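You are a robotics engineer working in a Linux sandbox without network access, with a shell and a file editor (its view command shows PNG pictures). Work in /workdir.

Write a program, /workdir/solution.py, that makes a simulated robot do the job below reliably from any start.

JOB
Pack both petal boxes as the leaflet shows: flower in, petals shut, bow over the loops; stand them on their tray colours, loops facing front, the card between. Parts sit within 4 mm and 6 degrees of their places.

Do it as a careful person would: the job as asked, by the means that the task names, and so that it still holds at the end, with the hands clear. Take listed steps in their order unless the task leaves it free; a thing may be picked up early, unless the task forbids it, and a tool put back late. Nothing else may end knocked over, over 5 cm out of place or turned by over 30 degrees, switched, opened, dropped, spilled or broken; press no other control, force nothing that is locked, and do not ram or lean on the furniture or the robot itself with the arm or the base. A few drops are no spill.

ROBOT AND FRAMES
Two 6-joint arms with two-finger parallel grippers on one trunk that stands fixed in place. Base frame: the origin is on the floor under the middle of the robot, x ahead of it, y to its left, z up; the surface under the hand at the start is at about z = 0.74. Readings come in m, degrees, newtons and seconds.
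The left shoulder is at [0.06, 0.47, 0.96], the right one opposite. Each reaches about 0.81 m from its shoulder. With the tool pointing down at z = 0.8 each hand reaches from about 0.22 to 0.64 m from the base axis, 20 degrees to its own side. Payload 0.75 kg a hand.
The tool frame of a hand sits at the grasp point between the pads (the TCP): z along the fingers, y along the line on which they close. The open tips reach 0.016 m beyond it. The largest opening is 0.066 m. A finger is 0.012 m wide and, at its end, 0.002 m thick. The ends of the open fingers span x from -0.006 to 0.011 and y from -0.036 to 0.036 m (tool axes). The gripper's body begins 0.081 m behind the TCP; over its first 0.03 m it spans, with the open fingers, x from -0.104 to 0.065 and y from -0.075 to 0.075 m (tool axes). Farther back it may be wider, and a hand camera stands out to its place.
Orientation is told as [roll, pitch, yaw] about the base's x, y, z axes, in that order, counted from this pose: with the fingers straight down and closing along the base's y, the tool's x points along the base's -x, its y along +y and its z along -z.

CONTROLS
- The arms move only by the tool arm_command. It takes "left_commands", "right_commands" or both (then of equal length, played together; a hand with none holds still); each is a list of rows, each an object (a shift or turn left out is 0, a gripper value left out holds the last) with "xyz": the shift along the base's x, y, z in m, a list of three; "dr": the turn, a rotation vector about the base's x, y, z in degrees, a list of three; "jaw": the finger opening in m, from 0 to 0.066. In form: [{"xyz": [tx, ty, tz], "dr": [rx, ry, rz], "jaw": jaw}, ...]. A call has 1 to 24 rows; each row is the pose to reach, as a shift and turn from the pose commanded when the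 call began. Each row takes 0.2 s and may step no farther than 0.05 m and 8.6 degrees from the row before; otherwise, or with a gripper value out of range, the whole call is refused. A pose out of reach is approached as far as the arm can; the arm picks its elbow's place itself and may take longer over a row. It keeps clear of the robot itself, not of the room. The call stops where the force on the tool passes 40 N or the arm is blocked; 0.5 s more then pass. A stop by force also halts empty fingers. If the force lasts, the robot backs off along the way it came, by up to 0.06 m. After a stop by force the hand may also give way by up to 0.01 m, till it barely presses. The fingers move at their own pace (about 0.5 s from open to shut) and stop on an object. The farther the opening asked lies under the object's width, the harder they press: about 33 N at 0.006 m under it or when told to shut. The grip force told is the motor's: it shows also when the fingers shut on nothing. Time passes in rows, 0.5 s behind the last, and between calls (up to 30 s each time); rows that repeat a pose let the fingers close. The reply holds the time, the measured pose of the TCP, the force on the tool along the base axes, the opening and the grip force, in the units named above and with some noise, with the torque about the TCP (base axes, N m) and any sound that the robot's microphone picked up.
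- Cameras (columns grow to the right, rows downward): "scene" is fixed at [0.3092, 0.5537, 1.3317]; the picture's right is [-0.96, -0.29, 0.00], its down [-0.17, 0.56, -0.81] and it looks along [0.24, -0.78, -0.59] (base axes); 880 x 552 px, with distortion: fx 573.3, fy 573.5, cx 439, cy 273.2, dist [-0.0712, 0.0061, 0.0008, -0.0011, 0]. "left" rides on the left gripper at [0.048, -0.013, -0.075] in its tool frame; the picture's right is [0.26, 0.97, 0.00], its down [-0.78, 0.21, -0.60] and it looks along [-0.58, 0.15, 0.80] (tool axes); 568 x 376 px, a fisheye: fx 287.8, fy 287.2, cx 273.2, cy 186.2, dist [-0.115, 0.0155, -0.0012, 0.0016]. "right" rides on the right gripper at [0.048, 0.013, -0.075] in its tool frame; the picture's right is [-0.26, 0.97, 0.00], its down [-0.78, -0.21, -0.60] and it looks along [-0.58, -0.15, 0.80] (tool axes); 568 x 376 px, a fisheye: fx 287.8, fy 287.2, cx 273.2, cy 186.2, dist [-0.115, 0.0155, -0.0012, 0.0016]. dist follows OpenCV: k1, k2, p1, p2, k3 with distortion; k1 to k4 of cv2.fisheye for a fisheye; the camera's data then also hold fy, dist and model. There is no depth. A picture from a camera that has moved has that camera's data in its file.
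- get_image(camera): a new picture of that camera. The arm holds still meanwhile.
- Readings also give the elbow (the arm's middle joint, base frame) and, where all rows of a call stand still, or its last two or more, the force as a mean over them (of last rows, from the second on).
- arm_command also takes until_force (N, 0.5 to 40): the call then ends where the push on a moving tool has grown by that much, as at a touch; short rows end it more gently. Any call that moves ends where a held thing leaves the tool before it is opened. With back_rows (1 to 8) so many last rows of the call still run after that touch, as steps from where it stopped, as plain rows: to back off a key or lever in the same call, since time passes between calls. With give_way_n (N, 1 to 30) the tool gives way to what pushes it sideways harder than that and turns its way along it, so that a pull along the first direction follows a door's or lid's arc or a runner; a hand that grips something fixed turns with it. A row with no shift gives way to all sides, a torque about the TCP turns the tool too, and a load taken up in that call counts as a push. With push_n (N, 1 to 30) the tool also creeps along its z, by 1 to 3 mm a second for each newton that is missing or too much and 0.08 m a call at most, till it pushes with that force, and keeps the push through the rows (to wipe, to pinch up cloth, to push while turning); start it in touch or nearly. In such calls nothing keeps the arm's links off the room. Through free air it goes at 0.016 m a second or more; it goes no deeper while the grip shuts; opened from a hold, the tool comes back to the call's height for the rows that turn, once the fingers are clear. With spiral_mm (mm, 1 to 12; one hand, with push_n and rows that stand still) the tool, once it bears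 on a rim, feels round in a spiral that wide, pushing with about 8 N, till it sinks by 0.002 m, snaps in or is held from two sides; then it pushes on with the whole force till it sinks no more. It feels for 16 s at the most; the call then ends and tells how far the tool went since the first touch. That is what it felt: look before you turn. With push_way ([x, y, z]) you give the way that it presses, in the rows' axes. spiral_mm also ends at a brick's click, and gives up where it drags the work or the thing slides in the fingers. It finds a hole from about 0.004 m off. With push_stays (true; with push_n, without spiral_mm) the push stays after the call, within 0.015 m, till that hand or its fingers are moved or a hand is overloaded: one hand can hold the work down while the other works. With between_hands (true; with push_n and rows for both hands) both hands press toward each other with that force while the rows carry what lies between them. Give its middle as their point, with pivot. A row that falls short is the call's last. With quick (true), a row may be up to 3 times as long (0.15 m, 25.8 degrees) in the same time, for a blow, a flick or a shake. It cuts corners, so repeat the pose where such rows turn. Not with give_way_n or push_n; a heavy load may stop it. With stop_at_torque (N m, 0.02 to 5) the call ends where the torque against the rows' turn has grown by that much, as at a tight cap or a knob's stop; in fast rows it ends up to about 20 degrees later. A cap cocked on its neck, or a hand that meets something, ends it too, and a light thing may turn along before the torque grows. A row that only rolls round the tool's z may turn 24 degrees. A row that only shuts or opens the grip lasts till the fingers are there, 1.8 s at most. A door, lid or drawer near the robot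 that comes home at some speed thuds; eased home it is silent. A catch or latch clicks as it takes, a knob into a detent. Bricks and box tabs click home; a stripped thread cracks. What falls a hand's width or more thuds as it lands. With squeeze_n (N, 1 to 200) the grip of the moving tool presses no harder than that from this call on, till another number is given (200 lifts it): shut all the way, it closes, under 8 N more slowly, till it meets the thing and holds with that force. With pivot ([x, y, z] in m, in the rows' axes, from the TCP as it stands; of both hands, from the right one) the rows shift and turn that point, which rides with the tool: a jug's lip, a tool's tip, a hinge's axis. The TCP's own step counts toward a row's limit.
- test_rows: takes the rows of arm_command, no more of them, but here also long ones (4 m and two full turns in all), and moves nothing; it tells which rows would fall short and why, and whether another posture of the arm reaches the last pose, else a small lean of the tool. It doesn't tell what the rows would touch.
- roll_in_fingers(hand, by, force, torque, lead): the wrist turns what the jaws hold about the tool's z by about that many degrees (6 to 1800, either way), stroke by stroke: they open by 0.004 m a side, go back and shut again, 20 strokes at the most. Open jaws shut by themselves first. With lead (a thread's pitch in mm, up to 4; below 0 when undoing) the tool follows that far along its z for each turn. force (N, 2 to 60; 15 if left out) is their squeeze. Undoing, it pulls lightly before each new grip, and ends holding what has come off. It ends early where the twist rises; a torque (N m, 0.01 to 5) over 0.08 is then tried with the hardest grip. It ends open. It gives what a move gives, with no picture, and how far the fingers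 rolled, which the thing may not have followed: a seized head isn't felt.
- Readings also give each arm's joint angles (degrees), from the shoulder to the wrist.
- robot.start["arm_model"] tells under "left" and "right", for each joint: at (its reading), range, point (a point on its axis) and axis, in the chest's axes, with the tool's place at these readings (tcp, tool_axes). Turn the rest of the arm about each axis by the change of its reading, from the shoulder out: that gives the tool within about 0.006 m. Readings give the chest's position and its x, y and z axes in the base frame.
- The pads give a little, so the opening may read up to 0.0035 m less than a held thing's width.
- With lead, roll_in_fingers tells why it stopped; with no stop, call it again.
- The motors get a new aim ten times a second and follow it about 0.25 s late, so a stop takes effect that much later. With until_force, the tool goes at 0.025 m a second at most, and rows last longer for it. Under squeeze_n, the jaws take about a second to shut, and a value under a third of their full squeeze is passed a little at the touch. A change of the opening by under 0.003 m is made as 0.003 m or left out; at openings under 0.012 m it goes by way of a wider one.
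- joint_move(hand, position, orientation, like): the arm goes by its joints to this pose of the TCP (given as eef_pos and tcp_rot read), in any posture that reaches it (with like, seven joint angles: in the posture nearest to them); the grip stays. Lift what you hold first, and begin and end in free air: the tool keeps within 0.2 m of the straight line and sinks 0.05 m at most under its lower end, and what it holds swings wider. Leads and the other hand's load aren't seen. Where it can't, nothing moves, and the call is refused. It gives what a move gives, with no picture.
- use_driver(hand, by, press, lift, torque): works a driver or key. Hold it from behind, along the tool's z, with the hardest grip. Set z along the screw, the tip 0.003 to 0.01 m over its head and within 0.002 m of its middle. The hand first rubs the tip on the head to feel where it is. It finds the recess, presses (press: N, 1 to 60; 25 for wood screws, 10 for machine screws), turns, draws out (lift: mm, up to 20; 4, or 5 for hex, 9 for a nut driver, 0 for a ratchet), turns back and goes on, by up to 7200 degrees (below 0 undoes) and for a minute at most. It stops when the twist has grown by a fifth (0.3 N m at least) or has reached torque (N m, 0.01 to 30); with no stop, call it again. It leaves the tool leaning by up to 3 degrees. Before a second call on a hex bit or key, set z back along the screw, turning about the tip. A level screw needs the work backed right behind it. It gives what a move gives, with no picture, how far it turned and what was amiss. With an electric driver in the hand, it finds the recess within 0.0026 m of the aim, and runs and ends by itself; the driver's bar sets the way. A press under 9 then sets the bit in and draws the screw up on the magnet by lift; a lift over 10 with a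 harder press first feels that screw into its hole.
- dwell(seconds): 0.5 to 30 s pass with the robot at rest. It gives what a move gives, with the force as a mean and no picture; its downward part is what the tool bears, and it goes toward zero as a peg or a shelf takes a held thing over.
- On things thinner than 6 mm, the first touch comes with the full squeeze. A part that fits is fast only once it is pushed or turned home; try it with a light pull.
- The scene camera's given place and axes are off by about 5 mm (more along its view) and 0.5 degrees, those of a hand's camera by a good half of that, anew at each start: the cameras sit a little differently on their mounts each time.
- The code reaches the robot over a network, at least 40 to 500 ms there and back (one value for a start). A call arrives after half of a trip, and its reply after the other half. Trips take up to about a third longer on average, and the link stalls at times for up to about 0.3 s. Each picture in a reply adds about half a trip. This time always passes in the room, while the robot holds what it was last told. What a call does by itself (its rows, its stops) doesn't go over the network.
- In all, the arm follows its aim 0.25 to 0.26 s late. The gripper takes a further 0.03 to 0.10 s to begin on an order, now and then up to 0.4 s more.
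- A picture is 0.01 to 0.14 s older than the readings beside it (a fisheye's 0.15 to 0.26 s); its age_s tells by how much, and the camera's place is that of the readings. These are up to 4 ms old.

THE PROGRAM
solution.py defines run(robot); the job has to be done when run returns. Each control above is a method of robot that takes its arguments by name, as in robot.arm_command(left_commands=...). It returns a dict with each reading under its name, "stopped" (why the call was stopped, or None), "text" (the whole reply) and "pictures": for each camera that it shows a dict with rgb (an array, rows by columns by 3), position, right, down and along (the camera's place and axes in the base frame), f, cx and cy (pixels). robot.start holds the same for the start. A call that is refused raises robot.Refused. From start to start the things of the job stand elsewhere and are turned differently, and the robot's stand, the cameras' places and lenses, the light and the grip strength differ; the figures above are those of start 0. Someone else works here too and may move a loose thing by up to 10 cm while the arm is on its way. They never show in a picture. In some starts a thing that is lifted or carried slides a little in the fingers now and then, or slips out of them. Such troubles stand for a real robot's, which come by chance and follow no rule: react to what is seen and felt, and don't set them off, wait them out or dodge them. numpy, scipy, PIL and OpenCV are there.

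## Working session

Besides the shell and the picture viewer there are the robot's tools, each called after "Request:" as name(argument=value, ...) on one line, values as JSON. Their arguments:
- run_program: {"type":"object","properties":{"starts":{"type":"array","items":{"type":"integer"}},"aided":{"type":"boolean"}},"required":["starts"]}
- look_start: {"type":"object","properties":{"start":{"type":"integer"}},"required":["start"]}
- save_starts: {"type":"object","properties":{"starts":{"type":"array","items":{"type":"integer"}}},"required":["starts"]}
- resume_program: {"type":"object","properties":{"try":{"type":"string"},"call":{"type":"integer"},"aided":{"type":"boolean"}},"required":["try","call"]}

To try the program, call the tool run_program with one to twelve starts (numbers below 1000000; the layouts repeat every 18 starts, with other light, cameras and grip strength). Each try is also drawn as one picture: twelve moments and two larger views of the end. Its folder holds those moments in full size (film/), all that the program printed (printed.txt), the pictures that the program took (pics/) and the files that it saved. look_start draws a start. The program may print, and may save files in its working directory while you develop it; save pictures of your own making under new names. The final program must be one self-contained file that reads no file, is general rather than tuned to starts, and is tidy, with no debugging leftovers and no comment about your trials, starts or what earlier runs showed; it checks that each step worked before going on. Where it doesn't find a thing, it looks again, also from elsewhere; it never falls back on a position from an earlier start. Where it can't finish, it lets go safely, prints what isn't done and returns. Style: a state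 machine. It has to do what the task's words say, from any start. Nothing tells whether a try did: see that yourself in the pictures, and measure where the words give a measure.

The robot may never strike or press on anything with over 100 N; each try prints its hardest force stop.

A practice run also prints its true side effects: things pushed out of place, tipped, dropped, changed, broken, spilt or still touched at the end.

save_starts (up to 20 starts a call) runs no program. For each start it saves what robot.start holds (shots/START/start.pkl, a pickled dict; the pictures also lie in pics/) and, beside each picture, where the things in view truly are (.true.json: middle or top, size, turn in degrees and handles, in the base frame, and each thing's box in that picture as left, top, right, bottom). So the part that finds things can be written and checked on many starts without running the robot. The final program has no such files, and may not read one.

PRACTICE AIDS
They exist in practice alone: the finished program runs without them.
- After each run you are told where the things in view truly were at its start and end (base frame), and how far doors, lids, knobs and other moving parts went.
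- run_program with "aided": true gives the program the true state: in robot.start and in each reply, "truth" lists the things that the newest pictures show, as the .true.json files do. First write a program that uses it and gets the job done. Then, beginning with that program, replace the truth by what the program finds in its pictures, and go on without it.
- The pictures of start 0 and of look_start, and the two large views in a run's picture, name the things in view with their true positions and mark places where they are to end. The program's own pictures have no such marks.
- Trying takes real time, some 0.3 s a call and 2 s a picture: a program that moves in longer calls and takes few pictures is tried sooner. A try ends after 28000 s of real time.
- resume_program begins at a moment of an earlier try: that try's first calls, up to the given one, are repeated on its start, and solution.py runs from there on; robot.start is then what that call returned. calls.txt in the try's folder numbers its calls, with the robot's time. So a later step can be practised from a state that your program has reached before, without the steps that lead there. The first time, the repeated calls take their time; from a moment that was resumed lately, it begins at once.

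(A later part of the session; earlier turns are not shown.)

```bash
cd /workdir && cat src/a_core.py src/e_run.py
```

```text
from collections import Counter, namedtuple
from enum import Enum

import cv2
import numpy as np
from scipy.interpolate import CubicSpline, PchipInterpolator
from scipy.spatial import cKDTree

# Lengths are in m and angles in degrees unless a name or a comment says otherwise.
TABLE = 0.74
UP = np.array([0.0, 0.0, 1.0])
SIDE = {"left": -1, "right": 1}
OTHER = {"left": "right", "right": "left"}
OPEN = 0.066


class Trouble(Exception):
    """A step did not come out as it should."""


# ---------------------------------------------------------------- geometry

def turn(vector):
    return cv2.Rodrigues(np.radians(np.asarray(vector, float)))[0]


def turn_of(R):
    sine = np.array([R[2, 1] - R[1, 2], R[0, 2] - R[2, 0], R[1, 0] - R[0, 1]]) / 2
    size, cosine = np.linalg.norm(sine), (np.trace(R) - 1) / 2
    if size < 1e-7:
        return np.degrees(cv2.Rodrigues(R)[0].ravel())
    return sine / size * np.degrees(np.arctan2(size, cosine))


def Rz(angle):
    c, s = np.cos(np.radians(angle)), np.sin(np.radians(angle))
    return np.array([[c, -s, 0], [s, c, 0], [0, 0, 1]])


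def Ry(angle):
    c, s = np.cos(np.radians(angle)), np.sin(np.radians(angle))
    return np.array([[c, 0, s], [0, 1, 0], [-s, 0, c]])


def wrap(angle, period=360):
    return (angle + period / 2) % period - period / 2


def heading(vector):
    return np.degrees(np.arctan2(vector[1], vector[0]))


def squared(M):
    u, _, v = np.linalg.svd(M)
    return u @ v


DOWN = np.diag([-1.0, 1.0, -1.0])


def from_rpy(rpy):
    return Rz(rpy[2]) @ Ry(rpy[1]) @ turn([rpy[0], 0, 0]) @ DOWN


def to_rpy(R):
    M = R @ DOWN
    return np.degrees([np.arctan2(M[2, 1], M[2, 2]), -np.arcsin(np.clip(M[2, 0], -1, 1)),
                       np.arctan2(M[1, 0], M[0, 0])])


def pointing(toward, tilt, roll=0.0):
    """Tool axes with the fingers leaning by tilt toward a heading; at roll 0 the camera is underneath."""
    return Rz(toward) @ Ry(-tilt) @ Rz(roll) @ DOWN


# ---------------------------------------------------------------- the arms

UPPER_ARM, ELBOW_BEND, FOREARM, HAND = 0.3059, 11.31, 0.3, 0.2
JOINT_LOW = np.array([-170, -100, 22, -170, -102, -172])
JOINT_HIGH = np.array([170, 68, 172, 170, 122, 172])
TIP = np.array([0.0037, 0.0, 0.016])    # middle of the fingers' ends, tool frame


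def shoulder(hand):
    return np.array([0.06, -0.47 * SIDE[hand], 0.96])


def links(hand, q):
    """Elbow, wrist and the tool's axes."""
    s = SIDE[hand]
    base = Rz(s * q[0])
    fore = base @ Ry(q[1] + q[2])
    elbow = shoulder(hand) + UPPER_ARM * (base @ Ry(q[1] + ELBOW_BEND))[:, 2]
    return elbow, elbow + FOREARM * fore[:, 2], fore @ Rz(s * q[3]) @ Ry(q[4]) @ Rz(s * q[5])


def forward(hand, q):
    _, wrist, R = links(hand, q)
    return wrist + HAND * R[:, 2], R


def postures(hand, p, R):
    """The joint angles, for both ways of the wrist, that put the tool at this pose."""
    s = SIDE[hand]
    w = p - HAND * R[:, 2] - shoulder(hand)
    d = np.linalg.norm(w)
    if not 0.05 < d < UPPER_ARM + FOREARM:
        return []
    bend = np.degrees(np.arccos((d * d - UPPER_ARM ** 2 - FOREARM ** 2) / (2 * UPPER_ARM * FOREARM)))
    lean = np.degrees(np.arccos(w[2] / d) - np.arccos((d * d + UPPER_ARM ** 2 - FOREARM ** 2) / (2 * UPPER_ARM * d)))
    M = (Rz(heading(w)) @ Ry(lean + bend)).T @ R
    a, b, c = heading(M[:, 2]), np.degrees(np.arccos(np.clip(M[2, 2], -1, 1))), heading([-M[2, 0], M[2, 1]])
    arm = [s * heading(w), lean - ELBOW_BEND, bend + ELBOW_BEND]
    return [np.array(arm + [s * a, b, s * c]), np.array(arm + [wrap(s * a + 180), -b, wrap(s * c + 180)])]


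def nearest_posture(hand, p, R, near):
    found = [near + wrap(q - near) for q in postures(hand, p, R)]
    return min(found, key=lambda q: np.abs(q - near).sum()) if found else None


def within_limits(q):
    return q is not None and bool(np.all(q > JOINT_LOW) and np.all(q < JOINT_HIGH))


def between(start, end, step, angle_step):
    """Poses along a straight line, without the first."""
    spin = turn_of(end[1] @ start[1].T)
    n = max(1, int(np.ceil(max(np.linalg.norm(end[0] - start[0]) / step, np.linalg.norm(spin) / angle_step))))
    return [(start[0] + (end[0] - start[0]) * i / n, turn(spin * i / n) @ start[1]) for i in range(1, n + 1)]


class Arm:
    """One arm, with a model of its joints' sag and friction that learns from every free move."""

    def __init__(self, hand, reading):
        self.hand = hand
        self.offset = np.zeros(6)          # true joint angles less the readings
        self.learnt = np.zeros((2, 6))     # extra lag of each joint, going down and going up
        self.read(reading)
        self.command = self.read_pose

    def read(self, reading):
        hand = self.hand
        self.read_pose = np.array(reading[hand + "_eef_pos"]), from_rpy(reading[hand + "_tcp_rot"])
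        told = np.delete(reading[hand + "_joint angles"], 2)
        q = nearest_posture(hand, *self.read_pose, told)
        self.q = q if q is not None and np.abs(q - told).max() < 0.5 else told
        self.width = reading[hand + "_gripper_width"]
        self.force = np.array(reading[hand + "_wrist_force"])

    @property
    def pose(self):
        return forward(self.hand, self.q + self.offset)

    def lag(self, q, way):
        """How far each joint stays from its command while it moves in this way (-1 to 1)."""
        s = SIDE[self.hand]
        elbow, wrist, R = links(self.hand, q)
        out, fore = Rz(s * q[0])[:, 0], (wrist - elbow) / FOREARM
        at_elbow = out @ (0.39 * fore + 0.09 * R[:, 2])
        at_shoulder = at_elbow + 2 * out @ (elbow - shoulder(self.hand))
        weight = np.cross(R[:, 2], -UP)
        pitch_axis = R @ Rz(-s * q[5])[:, 1]
        sag = np.array([0, 1.48 * at_shoulder, 1.27 * at_elbow, 0.65 * s * fore @ weight, 0.3 * pitch_axis @ weight, 0])
        friction = np.array([0.16, 0.17 + 0.87 * abs(at_shoulder), 0.48, 0.17, 0.2, 0.18])
        idle = np.array([0, -0.18, 0, 0, 0, 0]) * (1 - way * way)
        return sag + idle - friction * way + self.learnt[0] * (1 - way) / 2 + self.learnt[1] * (1 + way) / 2

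    def joint_path(self, poses, q=None):
        """True joint angles along the poses, or None where the arm cannot follow them."""
        q = self.q + self.offset if q is None else q
        path = []
        for p, R in poses:
            nxt = nearest_posture(self.hand, p, R, q)
            if not within_limits(nxt) or np.abs(nxt - q).max() > 35:
                return None
            path.append(nxt)
            q = nxt
        return path

    def commands(self, path):
        """The poses to command so that the joints run along the path, and the way in which each ends."""
        last, way, out = self.q, np.zeros(6), []
        for true in path:
            q = true - self.offset
            if np.abs(q - last).max() > 1e-6:
                way = np.tanh((q - last) / 0.04)
            out.append(forward(self.hand, q - self.lag(q, way)))
            last = q
        return out, way

    def learn(self, goal, way):
        miss = self.q + self.offset - goal
        if np.abs(miss).max() < 2.5:
            for side, moved in enumerate((way < -0.7, way > 0.7)):
                self.learnt[side] += 0.35 * np.clip(miss, -0.6, 0.6) * moved


class Arms:
    """Moves both arms by true poses."""

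    def __init__(self, robot):
        self.robot = robot
        self.arm = {hand: Arm(hand, robot.start) for hand in SIDE}

    def __getitem__(self, hand):
        return self.arm[hand]

    def take(self, reply):
        for arm in self.arm.values():
            arm.read(reply)
        return reply

    def send(self, rows, **options):
        """Command rows of (position, axes, jaw) for each hand; gives the reason for a stop, or None."""
        count = max(len(r) for r in rows.values())
        for first in range(0, count, 24):
            call, ends = {}, {}
            for hand, poses in rows.items():
                piece = (poses + poses[-1:] * count)[first:min(first + 24, count)]
                p0, R0 = self[hand].command
                call[hand + "_commands"] = [
                    {"xyz": (p - p0).tolist(), "dr": turn_of(R @ R0.T).tolist(), **({} if jaw is None else {"jaw": float(jaw)})}
                    for p, R, jaw in piece]
                ends[hand] = piece[-1][:2]
            reply = self.take(self.robot.arm_command(**call, **options))
            stop = reply["stopped"] or next((key for key in reply if "out of reach" in key), None)
            for hand in rows:
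                self[hand].command = self[hand].read_pose if stop else ends[hand]
            if stop:
                return stop
        return None

    def play(self, plans, free=True, **options):
        """Run rows of (true joint angles, jaw) for each hand; gives the reason for a stop, or None."""
        rows, ways = {}, {}
        for hand, plan in plans.items():
            poses, ways[hand] = self[hand].commands([q for q, _ in plan])
            rows[hand], last = [], self[hand].command
            for pose, (_, jaw) in zip(poses, plan):
                rows[hand] += [(*piece, jaw) for piece in between(last, pose, 0.048, 8.3)]
                last = pose
        stop = self.send(rows, **options)
        if free and not stop:
            for hand, plan in plans.items():
                self[hand].learn(plan[-1][0], ways[hand])
        return stop

    def roll(self, angles):
        """Turn the command of the last joint by these angles for each hand, so that the other joints stay as they are."""
        rows = {}
        for hand in angles:
            p, R = self[hand].command
            rows[hand] = [(p, R @ Rz(SIDE[hand] * angle), None) for angle in angles[hand]]
        self.send(rows)

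    def shift(self, shifts):
        """Shift each hand's command."""
        self.send({hand: [(self[hand].command[0] + shift, self[hand].command[1], None)] for hand, shift in shifts.items()})

    def relax(self):
        """Command both arms to stay just where they are."""
        self.play({hand: [(arm.q + arm.offset, None)] * 2 for hand, arm in self.arm.items()}, free=False)

    def plan(self, hand, waypoints, step=0.03, angle_step=7.5):
        """Rows along straight lines through waypoints (position, axes) or (position, axes, jaw)."""
        poses, jaws, last = [], [], self[hand].pose
        for point in waypoints:
            line = between(last, point[:2], step, angle_step)
            poses += line
            jaws += [point[2] if len(point) > 2 else None] * len(line)
            last = point[:2]
        path = self[hand].joint_path(poses)
        if path is None:
            raise Trouble(f"the {hand} arm cannot follow a path")
        return list(zip(path, jaws))

    def settle(self, goals, within=0.0008):
        """Correct small misses of the poses {hand: (position, axes)}, more leniently the longer it takes."""
        for lenience in (0, 0, 0, 0.0005, 0.0008, 0.0012, 0.0016, 0.002):
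            off = {hand: goal for hand, goal in goals.items() if np.linalg.norm(self[hand].pose[0] - goal[0]) > within + lenience}
            if not off:
                return
            self.play({hand: self.plan(hand, [goal]) * 2 for hand, goal in off.items()})

    def jaws(self, hands, width, rows=1, **options):
        self.take(self.robot.arm_command(**{hand + "_commands": [{"jaw": float(width)}] * rows for hand in hands}, **options))

    def jaw(self, hand, width, rows=1, **options):
        self.jaws([hand], width, rows, **options)
        return self[hand].width

    def rest(self):
        """A hand's picture is older than the readings, so the arm has to have been still for a while."""
        self.take(self.robot.dwell(seconds=0.5))

    def jump(self, hand, q):
        """Go by the joints to these true angles."""
        arm = self[hand]
        told = q - arm.offset
        p, R = forward(hand, told)
        reply = self.take(self.robot.joint_move(hand=hand, position=p.tolist(), orientation=to_rpy(R).tolist(),
                                                like=np.insert(told, 2, 0.0).tolist()))
        arm.command = arm.read_pose if reply["stopped"] else (p, R)
        return reply["stopped"]




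# ---------------------------------------------------------------- the state machine

class State(Enum):
    WAKE = "cameras calibrated"
    SURVEY = "parts found"
    CLEAR = "room made for the tray"
    FETCH_TRAY = "tray within reach of both hands"
    SET_OUT = "{} box set out"
    FLOWER = "flower in the {} box"
    SINK = "{} box's petals raised"
    SHUT = "petals shut"
    BOW = "bow over the {} box's loops"
    SEAT = "packed boxes in their pockets"
    STAND = "boxes on their colours, loops facing front"
    CARD = "card between the boxes"
    UPRIGHT = "card upright"
    TIGHTEN = "petals shut at the end"
    CHECK = "last check"
    RECOVER = "hands emptied after a trouble"
    FINISH = "hands clear"
    END = ""


Task = namedtuple("Task", "state colour", defaults=[None])
PLAN = [Task(State.WAKE), Task(State.SURVEY), Task(State.CLEAR), Task(State.FETCH_TRAY),
        *[Task(state, colour) for colour in POCKET_AT for state in (State.SET_OUT, State.FLOWER, State.SINK)],
        Task(State.SHUT), *[Task(State.BOW, colour) for colour in POCKET_AT],
        Task(State.SEAT), Task(State.STAND), Task(State.CARD), Task(State.UPRIGHT), Task(State.TIGHTEN), Task(State.CHECK)]
TRIES = 5       # how often one task may fail before the job is given up


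class Job:
    """Goes from task to task of the plan; a trouble leads by way of RECOVER back to the first that is not done."""

    def __init__(self, robot):
        self.packer = packer = Packer(robot)
        self.amiss = (Trouble, robot.Refused)
        self.task, self.done, self.failures = PLAN[0], set(), Counter()
        self.actions = {
            State.WAKE: packer.wake, State.SURVEY: packer.survey, State.CLEAR: packer.clear,
            State.FETCH_TRAY: packer.fetch_tray, State.SET_OUT: packer.set_out, State.FLOWER: packer.flower,
            State.SINK: packer.sink, State.SHUT: packer.shut, State.BOW: packer.bow, State.SEAT: packer.seat,
            State.STAND: packer.stand, State.CARD: packer.card, State.UPRIGHT: packer.upright, State.TIGHTEN: packer.tighten,
            State.CHECK: self.check, State.RECOVER: self.recover, State.FINISH: packer.let_all_go}

    def check(self):
        """Touching the card eases the petals, so they are then tightened and checked once more."""
        if self.packer.upright():
            self.done.discard(Task(State.TIGHTEN))
            raise Trouble("the card had leant over")

    def recover(self):
        """Things may have moved, and a bow only goes over loops that are still together."""
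        if self.left_to_do()[0].state is State.BOW:
            self.done.discard(Task(State.SHUT))
        self.done -= {Task(State.SURVEY), Task(State.CLEAR), Task(State.FETCH_TRAY), Task(State.SEAT)}
        self.packer.let_all_go()

    def left_to_do(self):
        return [task for task in PLAN if task not in self.done]

    def step(self):
        task = self.task
        try:
            self.actions[task.state](*filter(None, [task.colour]))
        except self.amiss as trouble:
            print(f"{task.state.name}: {trouble}")
            self.failures[task] += 1
            if self.failures[task] < TRIES:
                self.task = task if task.state is State.FINISH else Task(State.RECOVER)
            else:
                self.task = Task(State.END if task.state is State.FINISH else State.FINISH)
        else:
            self.done.add(task)
            self.task = Task(State.END) if task.state is State.FINISH else (self.left_to_do() or [Task(State.FINISH)])[0]


def run(robot):
    job = Job(robot)
    while job.task.state is not State.END:
        job.step()
    undone = [task.state.value.format(task.colour) for task in job.left_to_do()]
    print("Not done: " + "; ".join(undone) if undone else "Both boxes are packed and on the tray, the card between them.")
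```

```bash
cd /workdir && sed -n 1,400p src/b_vision.py
```

```text
# ---------------------------------------------------------------- pictures

# Colours as (log red/green, log blue/green), counted from those of the table's wood.
HUES = {"wood": (0, 0), "green": (-0.36, 0.17), "pink": (0.01, 0.39), "green felt": (-0.65, 0), "pink felt": (0.5, 0.57),
        "peony": (0, 0.77), "rose": (-0.12, -0.3), "bow": (-1.0, -0.28), "grey": (-0.18, 0.3), "brass": (0.14, -0.36)}
FRINGE = {"bow": ("green felt",)}       # what a colour turns into where it blurs with the wood
IN_FRONT = {"box": ("bow", "rose", "peony"), "tray": ("green", "pink", "grey")}      # colours that may hide a kind of thing
HUE_INDEX = {name: i for i, name in enumerate(HUES)}
HAND_CAMERA = {
    "left": (np.array([0.0481, -0.0127, -0.0748]),
             squared([[0.2561, -0.7755, -0.5771], [0.9667, 0.2056, 0.1527], [0, -0.5969, 0.8023]])),
    "right": (np.array([0.0481, 0.0127, -0.0748]),
              squared([[-0.2561, -0.7755, -0.5771], [0.9667, -0.2056, -0.1527], [0, -0.5969, 0.8023]]))}


def sample(image, uv):
    uv = np.clip(uv, -100, 5000).astype(np.float32)
    return cv2.remap(image, uv[..., 0], uv[..., 1], cv2.INTER_LINEAR, borderMode=cv2.BORDER_CONSTANT, borderValue=0)


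def solid(mask, size=3):
    """A mask without its specks and thin fringes."""
    return cv2.morphologyEx(mask.astype(np.uint8), cv2.MORPH_OPEN, np.ones((size, size), np.uint8)) > 0


class Lens:
    def __init__(self, picture):
        self.fisheye = picture["model"] == "fisheye"
        self.f = np.array([picture["f"], picture["fy"]])
        self.centre = np.array([picture["cx"], picture["cy"]])
        self.dist = picture["dist"]
        height, width = picture["rgb"].shape[:2]
        self.grid = self.rays(np.stack(np.meshgrid(np.arange(width), np.arange(height)), -1)).astype(np.float32)

    def _spread(self, t):
        d, t2 = self.dist, t * t
        return 1 + t2 * (d[0] + t2 * (d[1] + t2 * (d[2] + t2 * d[3])))

    def _warp(self, x, y):
        d, r2 = self.dist, x * x + y * y
        k = 1 + r2 * (d[0] + r2 * (d[1] + r2 * d[4]))
        return np.stack([x * k + 2 * d[2] * x * y + d[3] * (r2 + 2 * x * x),
                         y * k + d[2] * (r2 + 2 * y * y) + 2 * d[3] * x * y], -1)

    def project(self, points, pose):
        X = (points - pose[0]) @ pose[1]
        if self.fisheye:
            r = np.hypot(X[..., 0], X[..., 1]) + 1e-12
            t = np.arctan2(r, X[..., 2])
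            return X[..., :2] * (t * self._spread(t) / r)[..., None] * self.f + self.centre
        flat = np.clip(X[..., :2] / np.maximum(X[..., 2:], 1e-3), -1.5, 1.5)
        return self._warp(flat[..., 0], flat[..., 1]) * self.f + self.centre

    def rays(self, uv):
        seen = (np.asarray(uv, float) - self.centre) / self.f
        if self.fisheye:
            t = bent = np.linalg.norm(seen, axis=-1, keepdims=True) + 1e-12
            for _ in range(12):
                t = bent / self._spread(t)
            return np.concatenate([seen / bent * np.sin(t), np.cos(t)], -1)
        flat = seen
        for _ in range(8):
            flat = flat + seen - self._warp(flat[..., 0], flat[..., 1])
        rays = np.concatenate([flat, np.ones_like(flat[..., :1])], -1)
        return rays / np.linalg.norm(rays, axis=-1, keepdims=True)


def on_level(pose, rays, z=TABLE):
    """Where the rays of a camera meet a level plane."""
    d = rays @ pose[1].T
    return pose[0] + d * ((z - pose[0][2]) / np.minimum(d[..., 2], -1e-3))[..., None]


class View:
    """A picture whose pixels are sorted by colour."""

    def __init__(self, camera, picture, lens, arm=None, wood=None):
        self.camera, self.lens = camera, lens
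        self.q, self.width = (arm.q, arm.width) if arm else (None, None)
        self.told = np.array(picture["position"]), squared(np.transpose([picture[k] for k in ("right", "down", "along")]))
        self.rgb = cv2.GaussianBlur(picture["rgb"].astype(np.float32), (0, 0), 0.7)
        log = np.log(self.rgb + 4)
        colour = np.stack([log[..., 0] - log[..., 1], log[..., 2] - log[..., 1], log[..., 1]], -1)
        X, few = on_level(self.told, lens.grid[::4, ::4]), colour[::4, ::4]
        table = ((X[..., 0] > 0.22) & (X[..., 0] < 0.68) & (np.abs(X[..., 1]) < 0.6) & (few[..., 2] > 4)
                 & (few[..., 0] > 0.08) & (few[..., 1] < -0.24) & (few[..., 1] > -0.55))
        self.wood = np.median(few[table], 0) if table.sum() > 300 or wood is None else wood
        self.hue, self.light = colour[..., :2] - self.wood[:2], colour[..., 2] - self.wood[2]
        glare = (self.rgb > 248).astype(np.float32)     # an overexposed channel gives only a bound
        miss, bias = self.hue[:, :, None] - np.float32(list(HUES.values())), glare[..., 1:2] - glare[..., ::2]
        self.kind = (np.where(miss * bias[:, :, None] > 0, 0.25 * miss, miss) ** 2).sum(-1).argmin(-1)
        self.dark = solid((self.light < -0.62) & self.shows("grey", "pink", "green")
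                          | (self.light < -1.2) & ~self.shows("bow", "peony") | (self.light < -2))
        self.in_hand = False        # whether places are told in the hand's own frame, with z up along the fingers

    def shows(self, *names):
        return np.isin(self.kind, [HUE_INDEX[name] for name in names])

    def hide_fingers(self, pose):
        """The fingers mirror the wood's colour."""
        image = np.zeros(self.dark.shape, np.uint8)
        for side in (-1, 1):
            corners = self.lens.project((FINGER + [0, self.width / 2, 0]) * [1, side, 1], pose)
            cv2.fillConvexPoly(image, cv2.convexHull(np.round(corners).astype(np.int32)), 1)
        self.dark |= (image > 0) & self.shows("wood", "brass")

    def grooves(self):
        return cv2.morphologyEx(self.light.astype(np.float32), cv2.MORPH_BLACKHAT, np.ones((13, 13), np.uint8)) > 0.55

    def mask(self, *names):
        return self.grooves() if names == ("slot",) else self.shows(*names) & ~self.dark

    def refine(self, points, normals):
        """Move edge points to where the colour is halfway between its two sides."""
        colours = sample(self.rgb, points[:, None] + normals[:, None] * np.linspace(-2.5, 2.5, 11)[:, None])
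        change = colours[:, :1] - colours[:, -1:]
        share = np.clip(((colours - colours[:, -1:]) * change).sum(-1) / ((change * change).sum(-1) + 1e-6), 0, 1)
        return points + normals * ((share[:, 1:] + share[:, :-1]).sum(1) / 4 - 2.5)[:, None]

    def normals(self, points, tangents, pose):
        uv = self.lens.project(points, pose)
        along = self.lens.project(points + 0.01 * tangents, pose) - uv
        return uv, along[:, ::-1] * [1, -1] / (np.linalg.norm(along, axis=1, keepdims=True) + 1e-12)

    def draw(self, quads, pose, zoom=1):
        image = np.zeros(np.multiply(self.dark.shape, zoom), np.uint8)
        for quad in np.round((self.lens.project(quads, pose) * zoom + (zoom - 1) / 2) * 8).astype(np.int32):
            cv2.fillConvexPoly(image, quad, 255, 8, 3)
        return image

    def match(self, shape, pose, mask, reach, hidden, lowest):
        """Pair the outline of a shape, above the lowest height, with edges of the mask up to reach pixels away.

        Gives the indices of the shape's points, the edge points, the normals, the number of points in sight
        and the number of points on the outline.
        """
        quads, points, tangents = shape
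        uv, n = self.normals(points, tangents, pose)
        filled = sample(self.draw(quads, pose, 2), (uv[:, None] + n[:, None] * np.array([-2.2, -0.9, 0.9, 2.2])[:, None]) * 2 + 0.5) > 128
        outward, inward = (filled == [1, 1, 0, 0]).all(1), (filled == [0, 0, 1, 1]).all(1)
        n[inward] *= -1
        index = np.nonzero((outward | inward) & (points[:, 2] > lowest))[0]
        if not len(index):
            return index, uv[:0], n[:0], 0, 0
        uv, n, k = uv[index], n[index], np.arange(-reach - 3, reach + 4.0)
        line = uv[:, None] + n[:, None] * k[:, None]
        inside = sample(mask.astype(np.float32), line)
        clear = sample((~hidden).astype(np.float32), line)
        span = len(k) - 6
        clear = np.min([clear[:, i:i + span] for i in range(7)], 0) > 0.7
        step = clear * sum(inside[:, i:i + span] - inside[:, i + 4:i + 4 + span] for i in range(3)) / 3
        best = (step - 0.3 * np.abs(k[3:-3]) / reach).argmax(1)
        good = step[np.arange(len(best)), best] > 0.6
        edge = self.refine(uv + n * k[3:-3][best][:, None], n)
        return index[good], edge[good], n[good], int((good | clear[:, reach]).sum()), len(index)


# ---------------------------------------------------------------- shapes: (quads, edge points, their tangents)

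def strip(a, b, across=0):
    """The surface between two polylines."""
    a, b = np.asarray(a, float), np.asarray(b, float)
    points = [(a[:-1] + a[1:]) / 2, (b[:-1] + b[1:]) / 2] + [a + (b - a) * (i + 0.5) / across for i in range(across)]
    tangents = [a[1:] - a[:-1], b[1:] - b[:-1]] + [b - a] * across
    return np.stack([a[:-1], a[1:], b[1:], b[:-1]], 1), np.vstack(points), np.vstack(tangents)


def joined(shapes):
    return tuple(np.concatenate(part) for part in zip(*shapes))


def placed(shape, p, R):
    return shape[0] @ R.T + p, shape[1] @ R.T + p, shape[2] @ R.T


def outline(corners, per_side):
    corners = np.asarray(corners, float)
    t = np.linspace(0, len(corners), len(corners) * per_side + 1)
    return np.stack([np.interp(t, np.arange(len(corners) + 1), np.append(c, c[0])) for c in corners.T], 1)


def rectangle(half_x, half_y, z, per_side=6):
    return outline([[half_x, half_y, z], [-half_x, half_y, z], [-half_x, -half_y, z], [half_x, -half_y, z]], per_side)


def panel(corners, per_side=10):
    ring = outline(corners, per_side)
    return np.array([corners], float), (ring[1:] + ring[:-1]) / 2, ring[1:] - ring[:-1]


def block(half_x, half_y, low, high, per_side=10):
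    a, b = rectangle(half_x, half_y, low, per_side), rectangle(half_x, half_y, high, per_side)
    uprights = strip(a[::per_side], b[::per_side], per_side // 2)
    return np.vstack([uprights[0], b[None, :-1:per_side]]), *joined([uprights, strip(a, b)])[1:]


CIRCLE = np.array([[np.cos(t), np.sin(t), 0] for t in np.linspace(0, 2 * np.pi, 25)])


def round_shape(*profile):
    """A solid of revolution from (radius, height) in mm."""
    rings = [(CIRCLE * radius + UP * z) / 1000 for radius, z in profile]
    return joined([strip(a, b) for a, b in zip(rings, rings[1:])])


def petal_edge(height, knots, inward, half_width):
    """The edge of a shut petal from its profile in mm; x runs inward from the crease and z up."""
    t = np.linspace(0, 1, 17)
    return np.c_[CubicSpline(knots, inward)(t), PchipInterpolator(knots, half_width)(t), t * height] / 1000


CREASE, FLAT = np.array([0.028, 0, 0.0007]), 72.0      # FLAT: the petals' angle in an unfolded box
SIDE_EDGE = petal_edge(51.8, [0, 0.15, 0.3, 0.45, 0.6, 0.75, 0.88, 0.96, 1], [0, 0, 0.3, 1, 2.6, 5.5, 9.9, 14, 16.7],
                       [26.6, 26.1, 25.7, 24.8, 23.3, 20.1, 15.4, 9.7, 5.5])
LOOP_EDGE = petal_edge(62.9, [0, 0.15, 0.3, 0.45, 0.6, 0.75, 0.88, 1], [0, -0.8, -0.5, 0.8, 4, 10, 18.4, 28.9],
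                       [26.5, 26.5, 26.1, 24.7, 21.5, 16, 9.6, 4])
CARDBOARD = 0.2, 0.55       # what a petal's thickness hides of its angle: across the box from the camera, and on its side
RING = np.array([0.0265, 0, 0.0701])
SIDE_PETAL = strip(SIDE_EDGE, SIDE_EDGE * [1, -1, 1], 5)
LOOP_PETAL = joined([strip(LOOP_EDGE, LOOP_EDGE * [1, -1, 1], 5),
                     strip(RING + CIRCLE[:, ::-1] * 0.0139, RING + CIRCLE[:, ::-1] * 0.0073)])
BOX_FLOOR = (rectangle(0.028, 0.028, 0.0007, 1)[None, :4], np.zeros((0, 3)), np.zeros((0, 3)))


def petal_frame(k, angle):
    """Origin and axes of a petal in its box; petals 0 and 2, on the box's x, carry the loops."""
    return Rz(90 * k) @ CREASE, Rz(90 * k) @ Ry(angle) @ np.diag([-1.0, 1, 1])


def box_shape(angles):
    return joined([placed(SIDE_PETAL if k % 2 else LOOP_PETAL, *petal_frame(k, angles[k])) for k in range(4)] + [BOX_FLOOR])


def bow_shape():
    """The bow's collar runs along its y."""
    parts = [block(0.00825, 0.0205, 0, 0.012, 6)]
    out = (1 - CIRCLE[::2, :1]) / 2
    rise = UP * (0.0065 + 0.0058 * CIRCLE[::2, 1:2] * (0.55 + 0.75 * out))
    near, far = (np.array(a) + out * (np.array(b) - a) + rise
                 for a, b in (([0.009, 0.002, 0], [0.0265, 0.009, 0]), ([0.0055, 0.008, 0], [0.0195, 0.0205, 0])))
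    parts += [strip(near * [i, j, 1], far * [i, j, 1], 3) for i in (-1, 1) for j in (-1, 1)]
    knots = [strip(CIRCLE[::3] * 0.0038 + [x, 0, 0.006], np.tile([x, 0, 0.006], (9, 1))) for x in (-0.008, 0.008)]
    return placed(joined(parts + knots), 0, 1.02 * np.eye(3))      # blur makes it look a little larger


def card_shape(sunk):
    """As much of the card as stands above this height."""
    corners = np.array([[0.035, 0, sunk], [0.035, 0, 0.05], [-0.035, 0, 0.05], [-0.035, 0, sunk], [0.035, 0, sunk]])
    front, back = corners + [0, 0.0005, 0], corners - [0, 0.0005, 0]
    return joined([panel(front[:4], 24), panel(back[:4], 24), strip(front, back)])


def hollow(x, half, floor, rim, eye):
    """As much of the floor of a hollow in the tray as shows from the eye."""
    eye, half = eye - [x, 0, 0], np.array(half)
    seen = eye[:2] + (np.array([-half, half]) - eye[:2]) * (eye[2] - floor) / (eye[2] - rim)
    (x0, y0), (x1, y1) = np.clip(seen, -half, half)
    return panel([[x + a, b, floor] for a, b in ((x0, y0), (x1, y0), (x1, y1), (x0, y1))])


POCKET_AT = {"green": -0.09, "pink": 0.09}      # along the tray's x
POCKET_HALF, POCKET_FLOOR, POCKET_RIM, TRAY_TOP = 0.0297, 0.006, 0.0165, 0.018
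TRAY_HALF = 0.1325, 0.041
TRAY, HOLDER = block(*TRAY_HALF, 0, TRAY_TOP), block(0.05, 0.03, 0, 0.02)
SLOT = panel([[0.036 * i, 0.0015 * j, POCKET_RIM] for i, j in ((1, 1), (-1, 1), (-1, -1), (1, -1))])
BOW = bow_shape()
FLOWERS = {"rose": round_shape((10, 1), (16, 7), (18.6, 15), (17, 23), (10, 29), (0, 30)),
           "peony": round_shape((12.3, 1), (18, 7), (16.4, 13), (9.2, 19), (0, 21.5))}

ROUGH = {"flower": 0.0015}      # by how much a kind of thing differs from its shape


def frame(values):
    """Place and axes of a thing; its values begin with x, y, z, yaw and its lean about the base's x and y."""
    return values[:3], turn([values[4], values[5], 0]) @ Rz(values[3])


def values_of(p, R):
    axis = np.cross(UP, R[:, 2])
    lean = axis / (np.linalg.norm(axis) + 1e-12) * np.degrees(np.arccos(np.clip(R[2, 2], -1, 1)))
    return np.r_[p, heading(turn(-lean) @ R[:, 0]), lean[:2]]


def kind_of(name):
    return "flower" if name in FLOWERS else name.split()[-1]


def sees_slot(tray, eye):
    p, R = frame(tray)
    return np.linalg.norm(eye - p) < 0.26 and abs((eye - p) @ R[:, 1]) < 0.4 * (eye - p)[2]


def looks_of(name, values, eye):
    """The coloured parts of a thing, as {colour: shape}.

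    A box's further values are its petals' angles; the card's is the depth to which it is sunk in a slot.
    """
    kind, (p, R) = kind_of(name), frame(values)
    if kind == "tray":
        parts = {colour + " felt": hollow(x, [POCKET_HALF] * 2, POCKET_FLOOR, POCKET_RIM, R.T @ (eye - p))
                 for colour, x in POCKET_AT.items()}
        parts["slot"] = SLOT
    elif kind == "box":
        parts = {name.split()[0]: box_shape(values[6:])}
    elif kind == "card":
        parts = {"grey": card_shape(values[6])}
    else:
        parts = {"bow": BOW} if kind == "bow" else {name: FLOWERS[name]}
    return {colour: placed(shape, p, R) for colour, shape in parts.items()}


# ---------------------------------------------------------------- the fingers, seen by their own camera

# The corners of a finger's end in the tool frame, with y counted from its pad.
FINGER = np.array([[8.79, 0, 15.9], [-1.34, 0, 15.88], [-22.31, 5.33, -48], [9.07, 1.86, 14.13], [20.41, 23.05, -39.5]]) / 1000


def finger_edges(width):
    """Points on the outlines of both fingers, their tangents, and a point inside the finger for each."""
    lines = ((*FINGER[0:2], np.linspace(0.25, 0.75, 5)), (*FINGER[1:3], np.linspace(0.06, 0.6, 16)),
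             (*FINGER[3:5], np.linspace(0.06, 0.7, 16)))
    side = np.array([0, width / 2, 0])
    points = np.vstack([a + (b - a) * t[:, None] for a, b, t in lines]) + side
    tangents = np.vstack([np.tile(b - a, (len(t), 1)) for a, b, t in lines])
    inner = np.tile(side + [0.004, 0.005, -0.008], (len(points), 1))
    return [np.vstack([part, part * [1, -1, 1]]) for part in (points, tangents, inner)]


def mounted(hand, mount):
    return HAND_CAMERA[hand][0] + mount[:3], turn(mount[3:]) @ HAND_CAMERA[hand][1]


def find_mount(view):
    """How the camera sits on its hand, from the outline of the open fingers."""
    spread = np.array([0.003] * 3 + [0.25] * 3)
    points, tangents, inner = finger_edges(view.width)
    z = np.zeros(6)
    for reach in (25, 20, 12, 8, 5, 3, 3):
        pose = mounted(view.camera, z * spread)
        uv, n = view.normals(points, tangents, pose)
        n *= np.sign(((uv - view.lens.project(inner, pose)) * n).sum(1))[:, None]
        k = np.arange(-reach - 2, reach + 3.0)
        red = sample(view.rgb[..., 0], uv[:, None] + n[:, None] * k[:, None])
        rise = (red[:, 4:] + red[:, 3:-1] - red[:, 1:-3] - red[:, :-4]) / 2 * (red[:, :-4] < 95)
        good = rise.max(1) > 30
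        edge = view.refine(uv + n * k[2:-2][rise.argmax(1)][:, None], n)

        def misses(z):
            return ((view.lens.project(points, mounted(view.camera, z * spread)) - edge) * n).sum(1)[good]
        r = misses(z)
        J = np.transpose([(misses(z + 1e-3 * e) - r) / 1e-3 for e in np.eye(6)])
        w = 1 / (max(reach / 3, 0.7) ** 2 + r * r)
        z = z - np.linalg.solve((J.T * w) @ J + np.eye(6), (J.T * w) @ r + z)
    return z * spread, int((np.abs(r) < 0.7).sum())


# ---------------------------------------------------------------- the gaps between petals, seen from close by

def petal_rim(profile, heights, k, angle, beside):
    """Points, in the box's frame, on that edge of petal k which meets the petal beside it."""
    origin, axes = petal_frame(k, angle)
    return origin + (CubicSpline(profile[:, 2], profile)(heights) * [1, 1 if (beside - k) % 4 == 1 else -1, 1]) @ axes.T


def across(uv, outward):
    """The normals of curves in a picture."""
    along = np.gradient(uv, axis=-2)
    n = along[..., ::-1] * [1, -1] / np.linalg.norm(along, axis=-1, keepdims=True)
    return n * np.sign((n * outward).sum(-1, keepdims=True))


def brightening(image, uv, normals):
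    return sample(image, uv + 1.3 * normals) - sample(image, uv - 1.3 * normals)


def fit_loop_petal(view, pose, colour, box, near, covered):
    """The box's values at which the edges of its near loop petal fit the picture, or None."""
    rims = np.array([petal_rim(LOOP_EDGE, np.linspace(0.018, 0.048, 31), near, 0, k) for k in (1, 3)])
    spread, z = np.r_[0.0015, 0.0015, 0.002, 1.5, np.zeros(6)], np.zeros(10)
    light, bright, petal = view.light.astype(np.float32), view.rgb.sum(-1), view.mask(colour).astype(np.float32)

    def seen(z):
        p, R = frame(box + z * spread)
        return view.lens.project(p + rims @ R.T, pose)
    for reach in (20, 12, 6, 3, 3):
        uv, k = seen(z), np.arange(-reach, reach + 0.1, 0.5)
        n, uv = across(uv, uv - uv[::-1]).reshape(-1, 1, 2), uv.reshape(-1, 1, 2)
        line = uv + n * k[:, None]
        fall = -brightening(bright, line, n) * ((brightening(light, line, n) < -0.3) & (sample(petal, line - 4 * n) > 0.5)
                                                & (sample(covered, line) == 0))
        good, n = fall.max(1) > 50, n[:, 0]
        edge = view.refine(uv[:, 0] + n * k[fall.argmax(1)][:, None], n)

        def misses(z):
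            return ((seen(z).reshape(-1, 2) - edge) * n).sum(1)[good]
        for _ in range(3):
            r = misses(z)
            J = np.transpose([(misses(z + 1e-3 * e) - r) / 1e-3 for e in np.eye(10)])
            w = 0.25 / (max(reach / 5, 0.5) ** 2 + r * r)
            z = z - np.linalg.solve((J.T * w) @ J + np.eye(10), (J.T * w) @ r + z)
```

```bash
cd /workdir && sed -n 401,760p src/b_vision.py
```

```text
    good[good] = np.abs(r) < 1
    return box + z * spread if good.reshape(2, -1).sum(1).min() >= 10 else None


def gauge(view, pose, colour, box):
    """A box's values with its side petals' angles, from the dark gaps beside the near loop petal; or None."""
    near = 0 if (pose[0] - box[:3]) @ frame(box)[1][:, 0] > 0 else 2
    covered = cv2.dilate(solid(view.mask("bow"), 4).astype(np.float32), np.ones((7, 7), np.uint8))
    box = fit_loop_petal(view, pose, colour, box, near, covered)
    if box is None:
        return None
    (p, R), angles = frame(box), np.arange(1.5, 20, 0.1)
    for k in (1, 3):
        rims = np.array([petal_rim(SIDE_EDGE, np.linspace(0.023, 0.041, 19), k, angle, near) for angle in angles])
        uv = view.lens.project(p + rims @ R.T, pose)
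        free, motion = sample(covered, uv) == 0, np.gradient(uv, angles, axis=0)
        n = across(uv, motion)
        rises = np.clip(brightening(view.light.astype(np.float32), uv, n), -0.5, 0.5) * free
        rise = rises.sum(1) / np.maximum(free.sum(1), 8)
        peaks = [i for i in range(1, len(rise)) if rise[i] == rise[max(0, i - 10):i + 11].max() > max(0.07, 0.4 * rise.max())]
        if not peaks:
            return None
        i = peaks[0]
        off, lever = ((view.refine(uv[i], n[i]) - uv[i]) * n[i]).sum(1), (motion[i] * n[i]).sum(1)
        weight = np.maximum(rises[i], 0) ** 2 * lever
        box[6 + k] = angles[i] + (weight @ off) / (weight @ lever) + CARDBOARD[int((pose[0] - p) @ R[:, 1] * (2 - k) > 0)]
    return box


# ---------------------------------------------------------------- finding things in a picture

def on_work_area(p):
    return 0.19 < p[0] < 0.72 and abs(p[1]) < 0.56


def blobs(view, pose, colour, z):
    """Patches of a colour, largest first, as (place at the height z, area in pixels)."""
    _, _, stats, middles = cv2.connectedComponentsWithStats(solid(view.mask(colour), 2).astype(np.uint8))
    found = [(on_level(pose, view.lens.rays(middle), z), area) for middle, area in zip(middles[1:], stats[1:, 4]) if area > 12]
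    return sorted((blob for blob in found if on_work_area(blob[0])), key=lambda blob: -blob[1])[:8]


def overlay(view, pose, quads, worth):
    """How well a silhouette fits the picture at its best shift (0 to 1), and that shift in pixels."""
    image = view.draw(quads, pose)
    x, y, width, height = cv2.boundingRect(image)
    if width * height == 0:
        return 0, np.zeros(2)
    rim, reach = 2 + max(width, height) // 25, 3 + max(width, height) // 3
    inside = np.pad(image[y:y + height, x:x + width] > 0, rim).astype(np.float32)
    around = cv2.dilate(inside, np.ones((2 * rim + 1,) * 2, np.uint8)) - inside
    margin = rim + reach
    window = np.pad(worth, margin)[y:y + height + 2 * margin, x:x + width + 2 * margin]
    _, best, _, at = cv2.minMaxLoc(cv2.matchTemplate(window, inside / inside.sum() - around / around.sum(), cv2.TM_CCORR))
    return best / 2, np.array(at) - reach


def search_tray(view, pose, values):
    ends = [[p for p, area in blobs(view, pose, colour + " felt", TABLE + 0.01)
             if 0.2 < area / max(1, np.count_nonzero(view.draw(rectangle(0.03, 0.03, 0, 1)[None, :4] + p, pose))) < 1.3]
            for colour in POCKET_AT]
    return [np.r_[(a + b)[:2] / 2, values[2], heading(b - a), values[4:]]
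            for a in ends[0] for b in ends[1] if abs(np.linalg.norm(b - a) - 0.18) < 0.025]


def stands_in_wood(view, pose, card):
    """The leaflet and the arms have grey patches too, but only the card has its wooden holder all round it."""
    p, R = frame(card)
    holder = view.draw(placed(HOLDER, np.r_[p[:2], TABLE], R)[0][-1:], pose) > view.draw(placed(card_shape(card[6]), p, R)[0], pose)
    return np.count_nonzero(view.mask("wood") & holder) > 0.84 * np.count_nonzero(holder)


def search(view, pose, name, values):
    """Values at which a thing that lies like this, but elsewhere, would fit the picture; the best first."""
    kind = kind_of(name)
    if kind == "tray":
        return search_tray(view, pose, values)
    (colour, shape), = looks_of(name, np.r_[0, 0, values[2], 0, values[4:]], pose[0]).items()
    level = shape[0][..., 2].mean()
    covered = view.dark | view.mask(*IN_FRONT.get(kind, ("green", "pink")))
    worth = np.where(view.mask(colour), 1, np.where(covered, 0, -1)).astype(np.float32)
    found = []
    for p, area in blobs(view, pose, colour, level):
        p = p * [1, 1, 0]
        size = [np.count_nonzero(view.draw(placed(shape, p, Rz(a))[0], pose)) for a in (0, 60, 120)]
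        if not 0.12 * min(size) < area < 1.6 * max(size):
            continue
        for yaws in [[values[3]]] if kind == "flower" else [range(0, 90, 6), range(90, 180, 6)]:
            at = p
            for _ in range(2):
                score, shift, yaw = max(((*overlay(view, pose, placed(shape, at, Rz(a))[0], worth), a) for a in yaws),
                                        key=lambda trial: trial[0])
                at = on_level(pose, view.lens.rays(view.lens.project(at + UP * level, pose) + shift), level) * [1, 1, 0]
                yaws = [yaw] if kind == "flower" else range(yaw - 8, yaw + 9, 2)
            there = np.r_[at[:2], values[2], values[3] + wrap(yaw - values[3], 180), values[4:]]
            if score > 0.42 and on_work_area(at) and (kind != "card" or stands_in_wood(view, pose, there)):
                found.append((score, there))
    return [values for _, values in sorted(found, key=lambda item: -item[0])]


# ---------------------------------------------------------------- what is known of the arms and the things

Fit = namedtuple("Fit", "x P fitting in_sight surprise")


class World:
    """A Kalman filter over the cameras' and joints' errors and the things' places, fed with outlines."""

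    WOBBLE = [0.0005] * 3 + [0.12] * 3     # what a hand's pose differs by from picture to picture
    BEND = [0.2, 0.25, 0.25, 0.4, 0.4, 0.4]      # what its joints' errors differ by from posture to posture

    def __init__(self):
        self.at, self.x, self.P, self.view = {}, np.zeros(0), np.zeros((0, 0)), None
        self.put("scene", np.zeros(6), [0.005] * 3 + [0.5] * 3)
        for hand in SIDE:
            self.put(hand, np.zeros(6), [0.8, 0.7, 0.7, 1.8, 1.8, 1.8])
            self.put(hand + " mount", np.zeros(6), [0.003] * 3 + [0.3] * 3)
            self.new_posture(hand)

    def __getitem__(self, name):
        return self.x[self.at[name]].copy()

    def put(self, name, value, spread):
        if name not in self.at:
            self.at[name] = np.arange(len(value)) + len(self.x)
            self.x, self.P = np.pad(self.x, (0, len(value))), np.pad(self.P, (0, len(value)))
        i = self.at[name]
        self.x[i] = value
        self.P[i], self.P[:, i] = 0, 0
        self.P[i, i] = np.square(spread)

    def loosen(self, name, spread):
        i = self.at[name][:len(spread)]
        self.P[i, i] += np.square(spread)

    def spread(self, name):
        return np.sqrt(np.diag(self.P)[self.at[name]])

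    def new_posture(self, hand):
        self.put(hand + " bend", np.zeros(6), self.BEND)

    def offset(self, hand, x=None):
        x = self.x if x is None else x
        return x[self.at[hand]] + x[self.at[hand + " bend"]]

    def camera(self, view, x=None):
        if view is not self.view:
            self.put("wobble", np.zeros(6), self.WOBBLE)
            self.view = view
        x = self.x if x is None else x
        if view.camera == "scene":
            error = x[self.at["scene"]]
            return view.told[0] + error[:3], turn(error[3:]) @ view.told[1]
        at, axes = mounted(view.camera, x[self.at[view.camera + " mount"]])
        if view.in_hand:
            return DOWN @ at, DOWN @ axes
        p, R = forward(view.camera, view.q + self.offset(view.camera, x))
        wobble = x[self.at["wobble"]]
        p, R = p + wobble[:3], turn(wobble[3:]) @ R
        return p + R @ at, R @ axes

    def fit(self, view, name, start, reaches):
        """Fit a thing to a view, beginning at the values start.

        Gives the state and covariance that follow, the share of the outline that fits, the share of it that
        is in sight, and the surprise (a chi-square) at the change.
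        """
        self.camera(view)
        hand = view.camera
        lens = np.concatenate([self.at[key] for key in ([hand] if hand == "scene" else
                                                        ["wobble", hand, hand + " bend", hand + " mount"])])
        own = self.at[name]
        index = np.concatenate([lens, own])
        scale = np.sqrt(np.diag(self.P))[index]
        prior = np.linalg.inv(self.P[np.ix_(index, index)] / np.outer(scale, scale) + 1e-9 * np.eye(len(index)))
        kind = kind_of(name)
        hidden = (view.dark & ~view.grooves() if kind == "tray" else view.dark) | solid(view.mask(*IN_FRONT.get(kind, ())), 4)
        lowest = start[2] + 0.014 if kind == "box" and start[6:].mean() < 40 else -np.inf      # its foot is hidden or in shade
        x = self.x.copy()
        x[own] = start
        pixel = np.linalg.norm(self.camera(view)[0] - start[:3] - UP * 0.02) / view.lens.f[0]
        rough = ROUGH.get(kind, 0) / pixel
        for reach in np.maximum(reaches, int(2.5 * rough)):
            pose = self.camera(view, x)
            shapes = looks_of(name, x[own], pose[0])
            pairs = {colour: view.match(shape, pose, view.mask(colour, *FRINGE.get(colour, ())), reach, hidden, lowest)
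                     for colour, shape in shapes.items() if colour != "slot" or sees_slot(x[own], pose[0])}
            shares = {colour: pair[3] / max(pair[4], 1) for colour, pair in pairs.items()}
            pairs = {colour: pair for colour, pair in pairs.items() if shares[colour] >= 0.6 * max(shares.values())}
            edges, normals = (np.vstack([pair[k] for pair in pairs.values()]) for k in (1, 2))

            def misses(shapes, pose):
                points = np.vstack([shapes[colour][1][pair[0]] for colour, pair in pairs.items()])
                return ((view.lens.project(points, pose) - edges) * normals).sum(1)
            r, J = misses(shapes, pose), np.zeros((len(edges), len(index)))
            for column, i in enumerate(index):
                nudged = x.copy()
                nudged[i] += 1e-3 * scale[column]
                J[:, column] = ((misses(shapes, self.camera(view, nudged)) if column < len(lens) else
                                 misses(looks_of(name, nudged[own], pose[0]), pose)) - r) / 1e-3
            now, step, soft = (x - self.x)[index] / scale, np.zeros(len(index)), max(0.6, reach / 6, rough)
            for _ in range(5):
                w = 1 / (9 * (soft ** 2 + (r + J @ step) ** 2))
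                information = (J.T * w) @ J + prior
                step = -np.linalg.solve(information, (J.T * w) @ r + prior @ now)
            x[index] += step * scale
        change = (x - self.x)[index] / scale
        gain = (self.P[:, index] / scale) @ prior
        P = self.P - gain @ (np.linalg.inv(prior) - np.linalg.inv(information)) @ gain.T
        close = np.abs(r) < (max(2.5, 0.0015 / pixel, 2 * rough) if kind in ("flower", "bow", "card") else max(1.5, 0.0007 / pixel))
        return Fit(self.x + gain @ change, (P + P.T) / 2, close.sum() / max(sum(pair[3] for pair in pairs.values()), 12),
                   max(shares.values()), float(change @ prior @ change))


BOWS = ("first bow", "second bow")
THINGS = ("green box", "pink box", "tray", *BOWS, "rose", "peony", "card")


def lying(name, fallen=False):
    """The values of a thing as it is laid out, and how far they may differ where only a search has placed it.

    A thing that has fallen may lie on or against another.
    """
    kind = kind_of(name)
    more = {"box": [FLAT] * 4, "card": [0.012]}.get(kind, [])
    height, lean, petals = (0.012, 0.2 if kind == "flower" else 8, 6) if fallen else (0.0003, 0.2, 1.5)
    return (np.r_[0, 0, TABLE + 0.008 * (kind == "card"), 0, 0, 0, more],
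            np.r_[0.03, 0.03, height, 0.1 if kind == "flower" else 10, lean, lean, [petals if kind == "box" else 0.0003] * len(more)])


class Eyes:
    """Takes pictures and keeps the world's picture of the things and the arms up to date."""

    def __init__(self, robot, arms):
        self.robot, self.arms, self.world = robot, arms, World()
        self.lenses, self.wood = {}, {}
        self.sightings = dict.fromkeys(THINGS, 0)       # 0: the thing's place is not known
        self.loose = set(THINGS)                        # the things that have not been put in their places
        self.fallen = set()
        self.uncalibrated = set(SIDE)
        for name in THINGS:
            self.world.put(name, *lying(name))

    def view(self, camera, picture=None):
        if picture is None:
            if camera in SIDE:
                self.arms.rest()
            picture = self.robot.get_image(camera=camera)["pictures"][camera]
        if camera not in self.lenses:
            self.lenses[camera] = Lens(picture)
        view = View(camera, picture, self.lenses[camera], self.arms.arm.get(camera), self.wood.get(camera))
        self.wood[camera] = view.wood
        if camera in self.uncalibrated and view.width > OPEN - 0.002:
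            self.calibrate(view)
        if camera in SIDE:
            view.hide_fingers(mounted(camera, self.world[camera + " mount"]))
        return view

    def calibrate(self, view):
        mount, support = find_mount(view)
        if support >= 35:
            self.world.put(view.camera + " mount", mount, [0.0005] * 3 + [0.15] * 3)
            self.uncalibrated.discard(view.camera)

    def lose(self, name):
        """Have a thing sought anew."""
        self.sightings[name] = 0
        if name not in self.loose:
            self.loose.add(name)
            self.fallen.add(name)

    def new_posture(self, hand):
        self.world.new_posture(hand)
        self.arms[hand].offset = self.world.offset(hand)

    def accept(self, name, fit):
        self.world.x, self.world.P = fit.x, fit.P
        self.sightings[name] += 1
        for hand in SIDE:
            self.arms[hand].offset = self.world.offset(hand)
        return True

    def follow(self, view, name, fitting=0.6):
        """Refine the place of a thing that is about where it is thought to be; gives whether it shows there."""
        world = self.world
        world.loosen(name, [0.0004, 0.0004, 0.0001, 3 if kind_of(name) == "bow" else 0.2] + [0, 0] + [0.5] * 4 * (kind_of(name) == "box"))
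        fit = world.fit(view, name, world[name], self.reaches(view, name))
        return fit.fitting > fitting and fit.in_sight > 0.25 and fit.surprise < 60 and self.accept(name, fit)

    def reaches(self, view, name):
        """How many pixels away to seek a thing's edges, round by round."""
        first = np.clip(0.011 * view.lens.f[0] / np.linalg.norm(view.told[0] - self.world[name][:3]), 10, 26)
        return [int(reach) for reach in np.geomspace(first, 3, 4 + int(first > 14))] + [3]

    def attempt(self, view, name, values, spread, reaches):
        """Fit a thing that is taken to be about here, whatever was known of it."""
        world = self.world
        world.camera(view)
        before = world.x.copy(), world.P.copy()
        world.put(name, values, spread)
        fit = world.fit(view, name, values, reaches)
        world.x, world.P = before
        return fit

    def choose(self, view, name, guesses, spread, reaches):
        """Fit a thing from each of several guesses and keep the best; gives whether it shows."""
        best = max((self.attempt(view, name, np.array(guess), np.array(spread), reaches) for guess in guesses),
                   key=lambda fit: (fit.fitting - 0.5) * fit.in_sight)
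        return best.fitting > 0.55 and best.in_sight > 0.3 and self.accept(name, best)

    def candidates(self, view, name, values):
        """Where a search puts a thing; it does not stray far, and one bow is not taken for the other."""
        world, known, pose = self.world, self.sightings[name], self.world.camera(view)
        twins = [world[other] for other in BOWS if name in BOWS and other != name and self.sightings[other]]

        def apart(a, b):
            a, b = a[:3] - pose[0], b[:3] - pose[0]
            return np.linalg.norm(a - b * a[2] / b[2])
        for start in search(view, pose, name, values)[:4]:
            away = apart(start, world[name]) if known else 0.04
            if (away < 0.15 and all(apart(start, twin) > min(away, 0.04) for twin in twins)
                    and (name in self.loose or abs(start[3] - values[3]) < 35)):
                yield start

    def sight(self, view, name):
        """Look for a thing, also away from its known place; gives whether it shows."""
        world, loose = self.world, name in self.loose
        if self.sightings[name] and self.follow(view, name, 0.75 if loose else 0.6):
            return True
        values, spread = lying(name, name in self.fallen)
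        values[3] = world[name][3]
        if not loose:
            values, spread = world[name], np.maximum(spread, world.spread(name))
        fits = []
        for start in list(self.candidates(view, name, values)):
            fit = world.fit(view, name, start, (5, 4, 3, 3)) if self.sightings[name] else None
            if fit is None or fit.surprise > 40 or fit.fitting < 0.7:
                fit = self.attempt(view, name, start, spread, (5, 4, 3, 3) if loose and name not in self.fallen else self.reaches(view, name))
            fits.append(fit)
        fits = [fit for fit in fits if fit.fitting > 0.6 and fit.in_sight > 0.45]
        return bool(fits) and self.accept(name, max(fits, key=lambda fit: fit.fitting))
```

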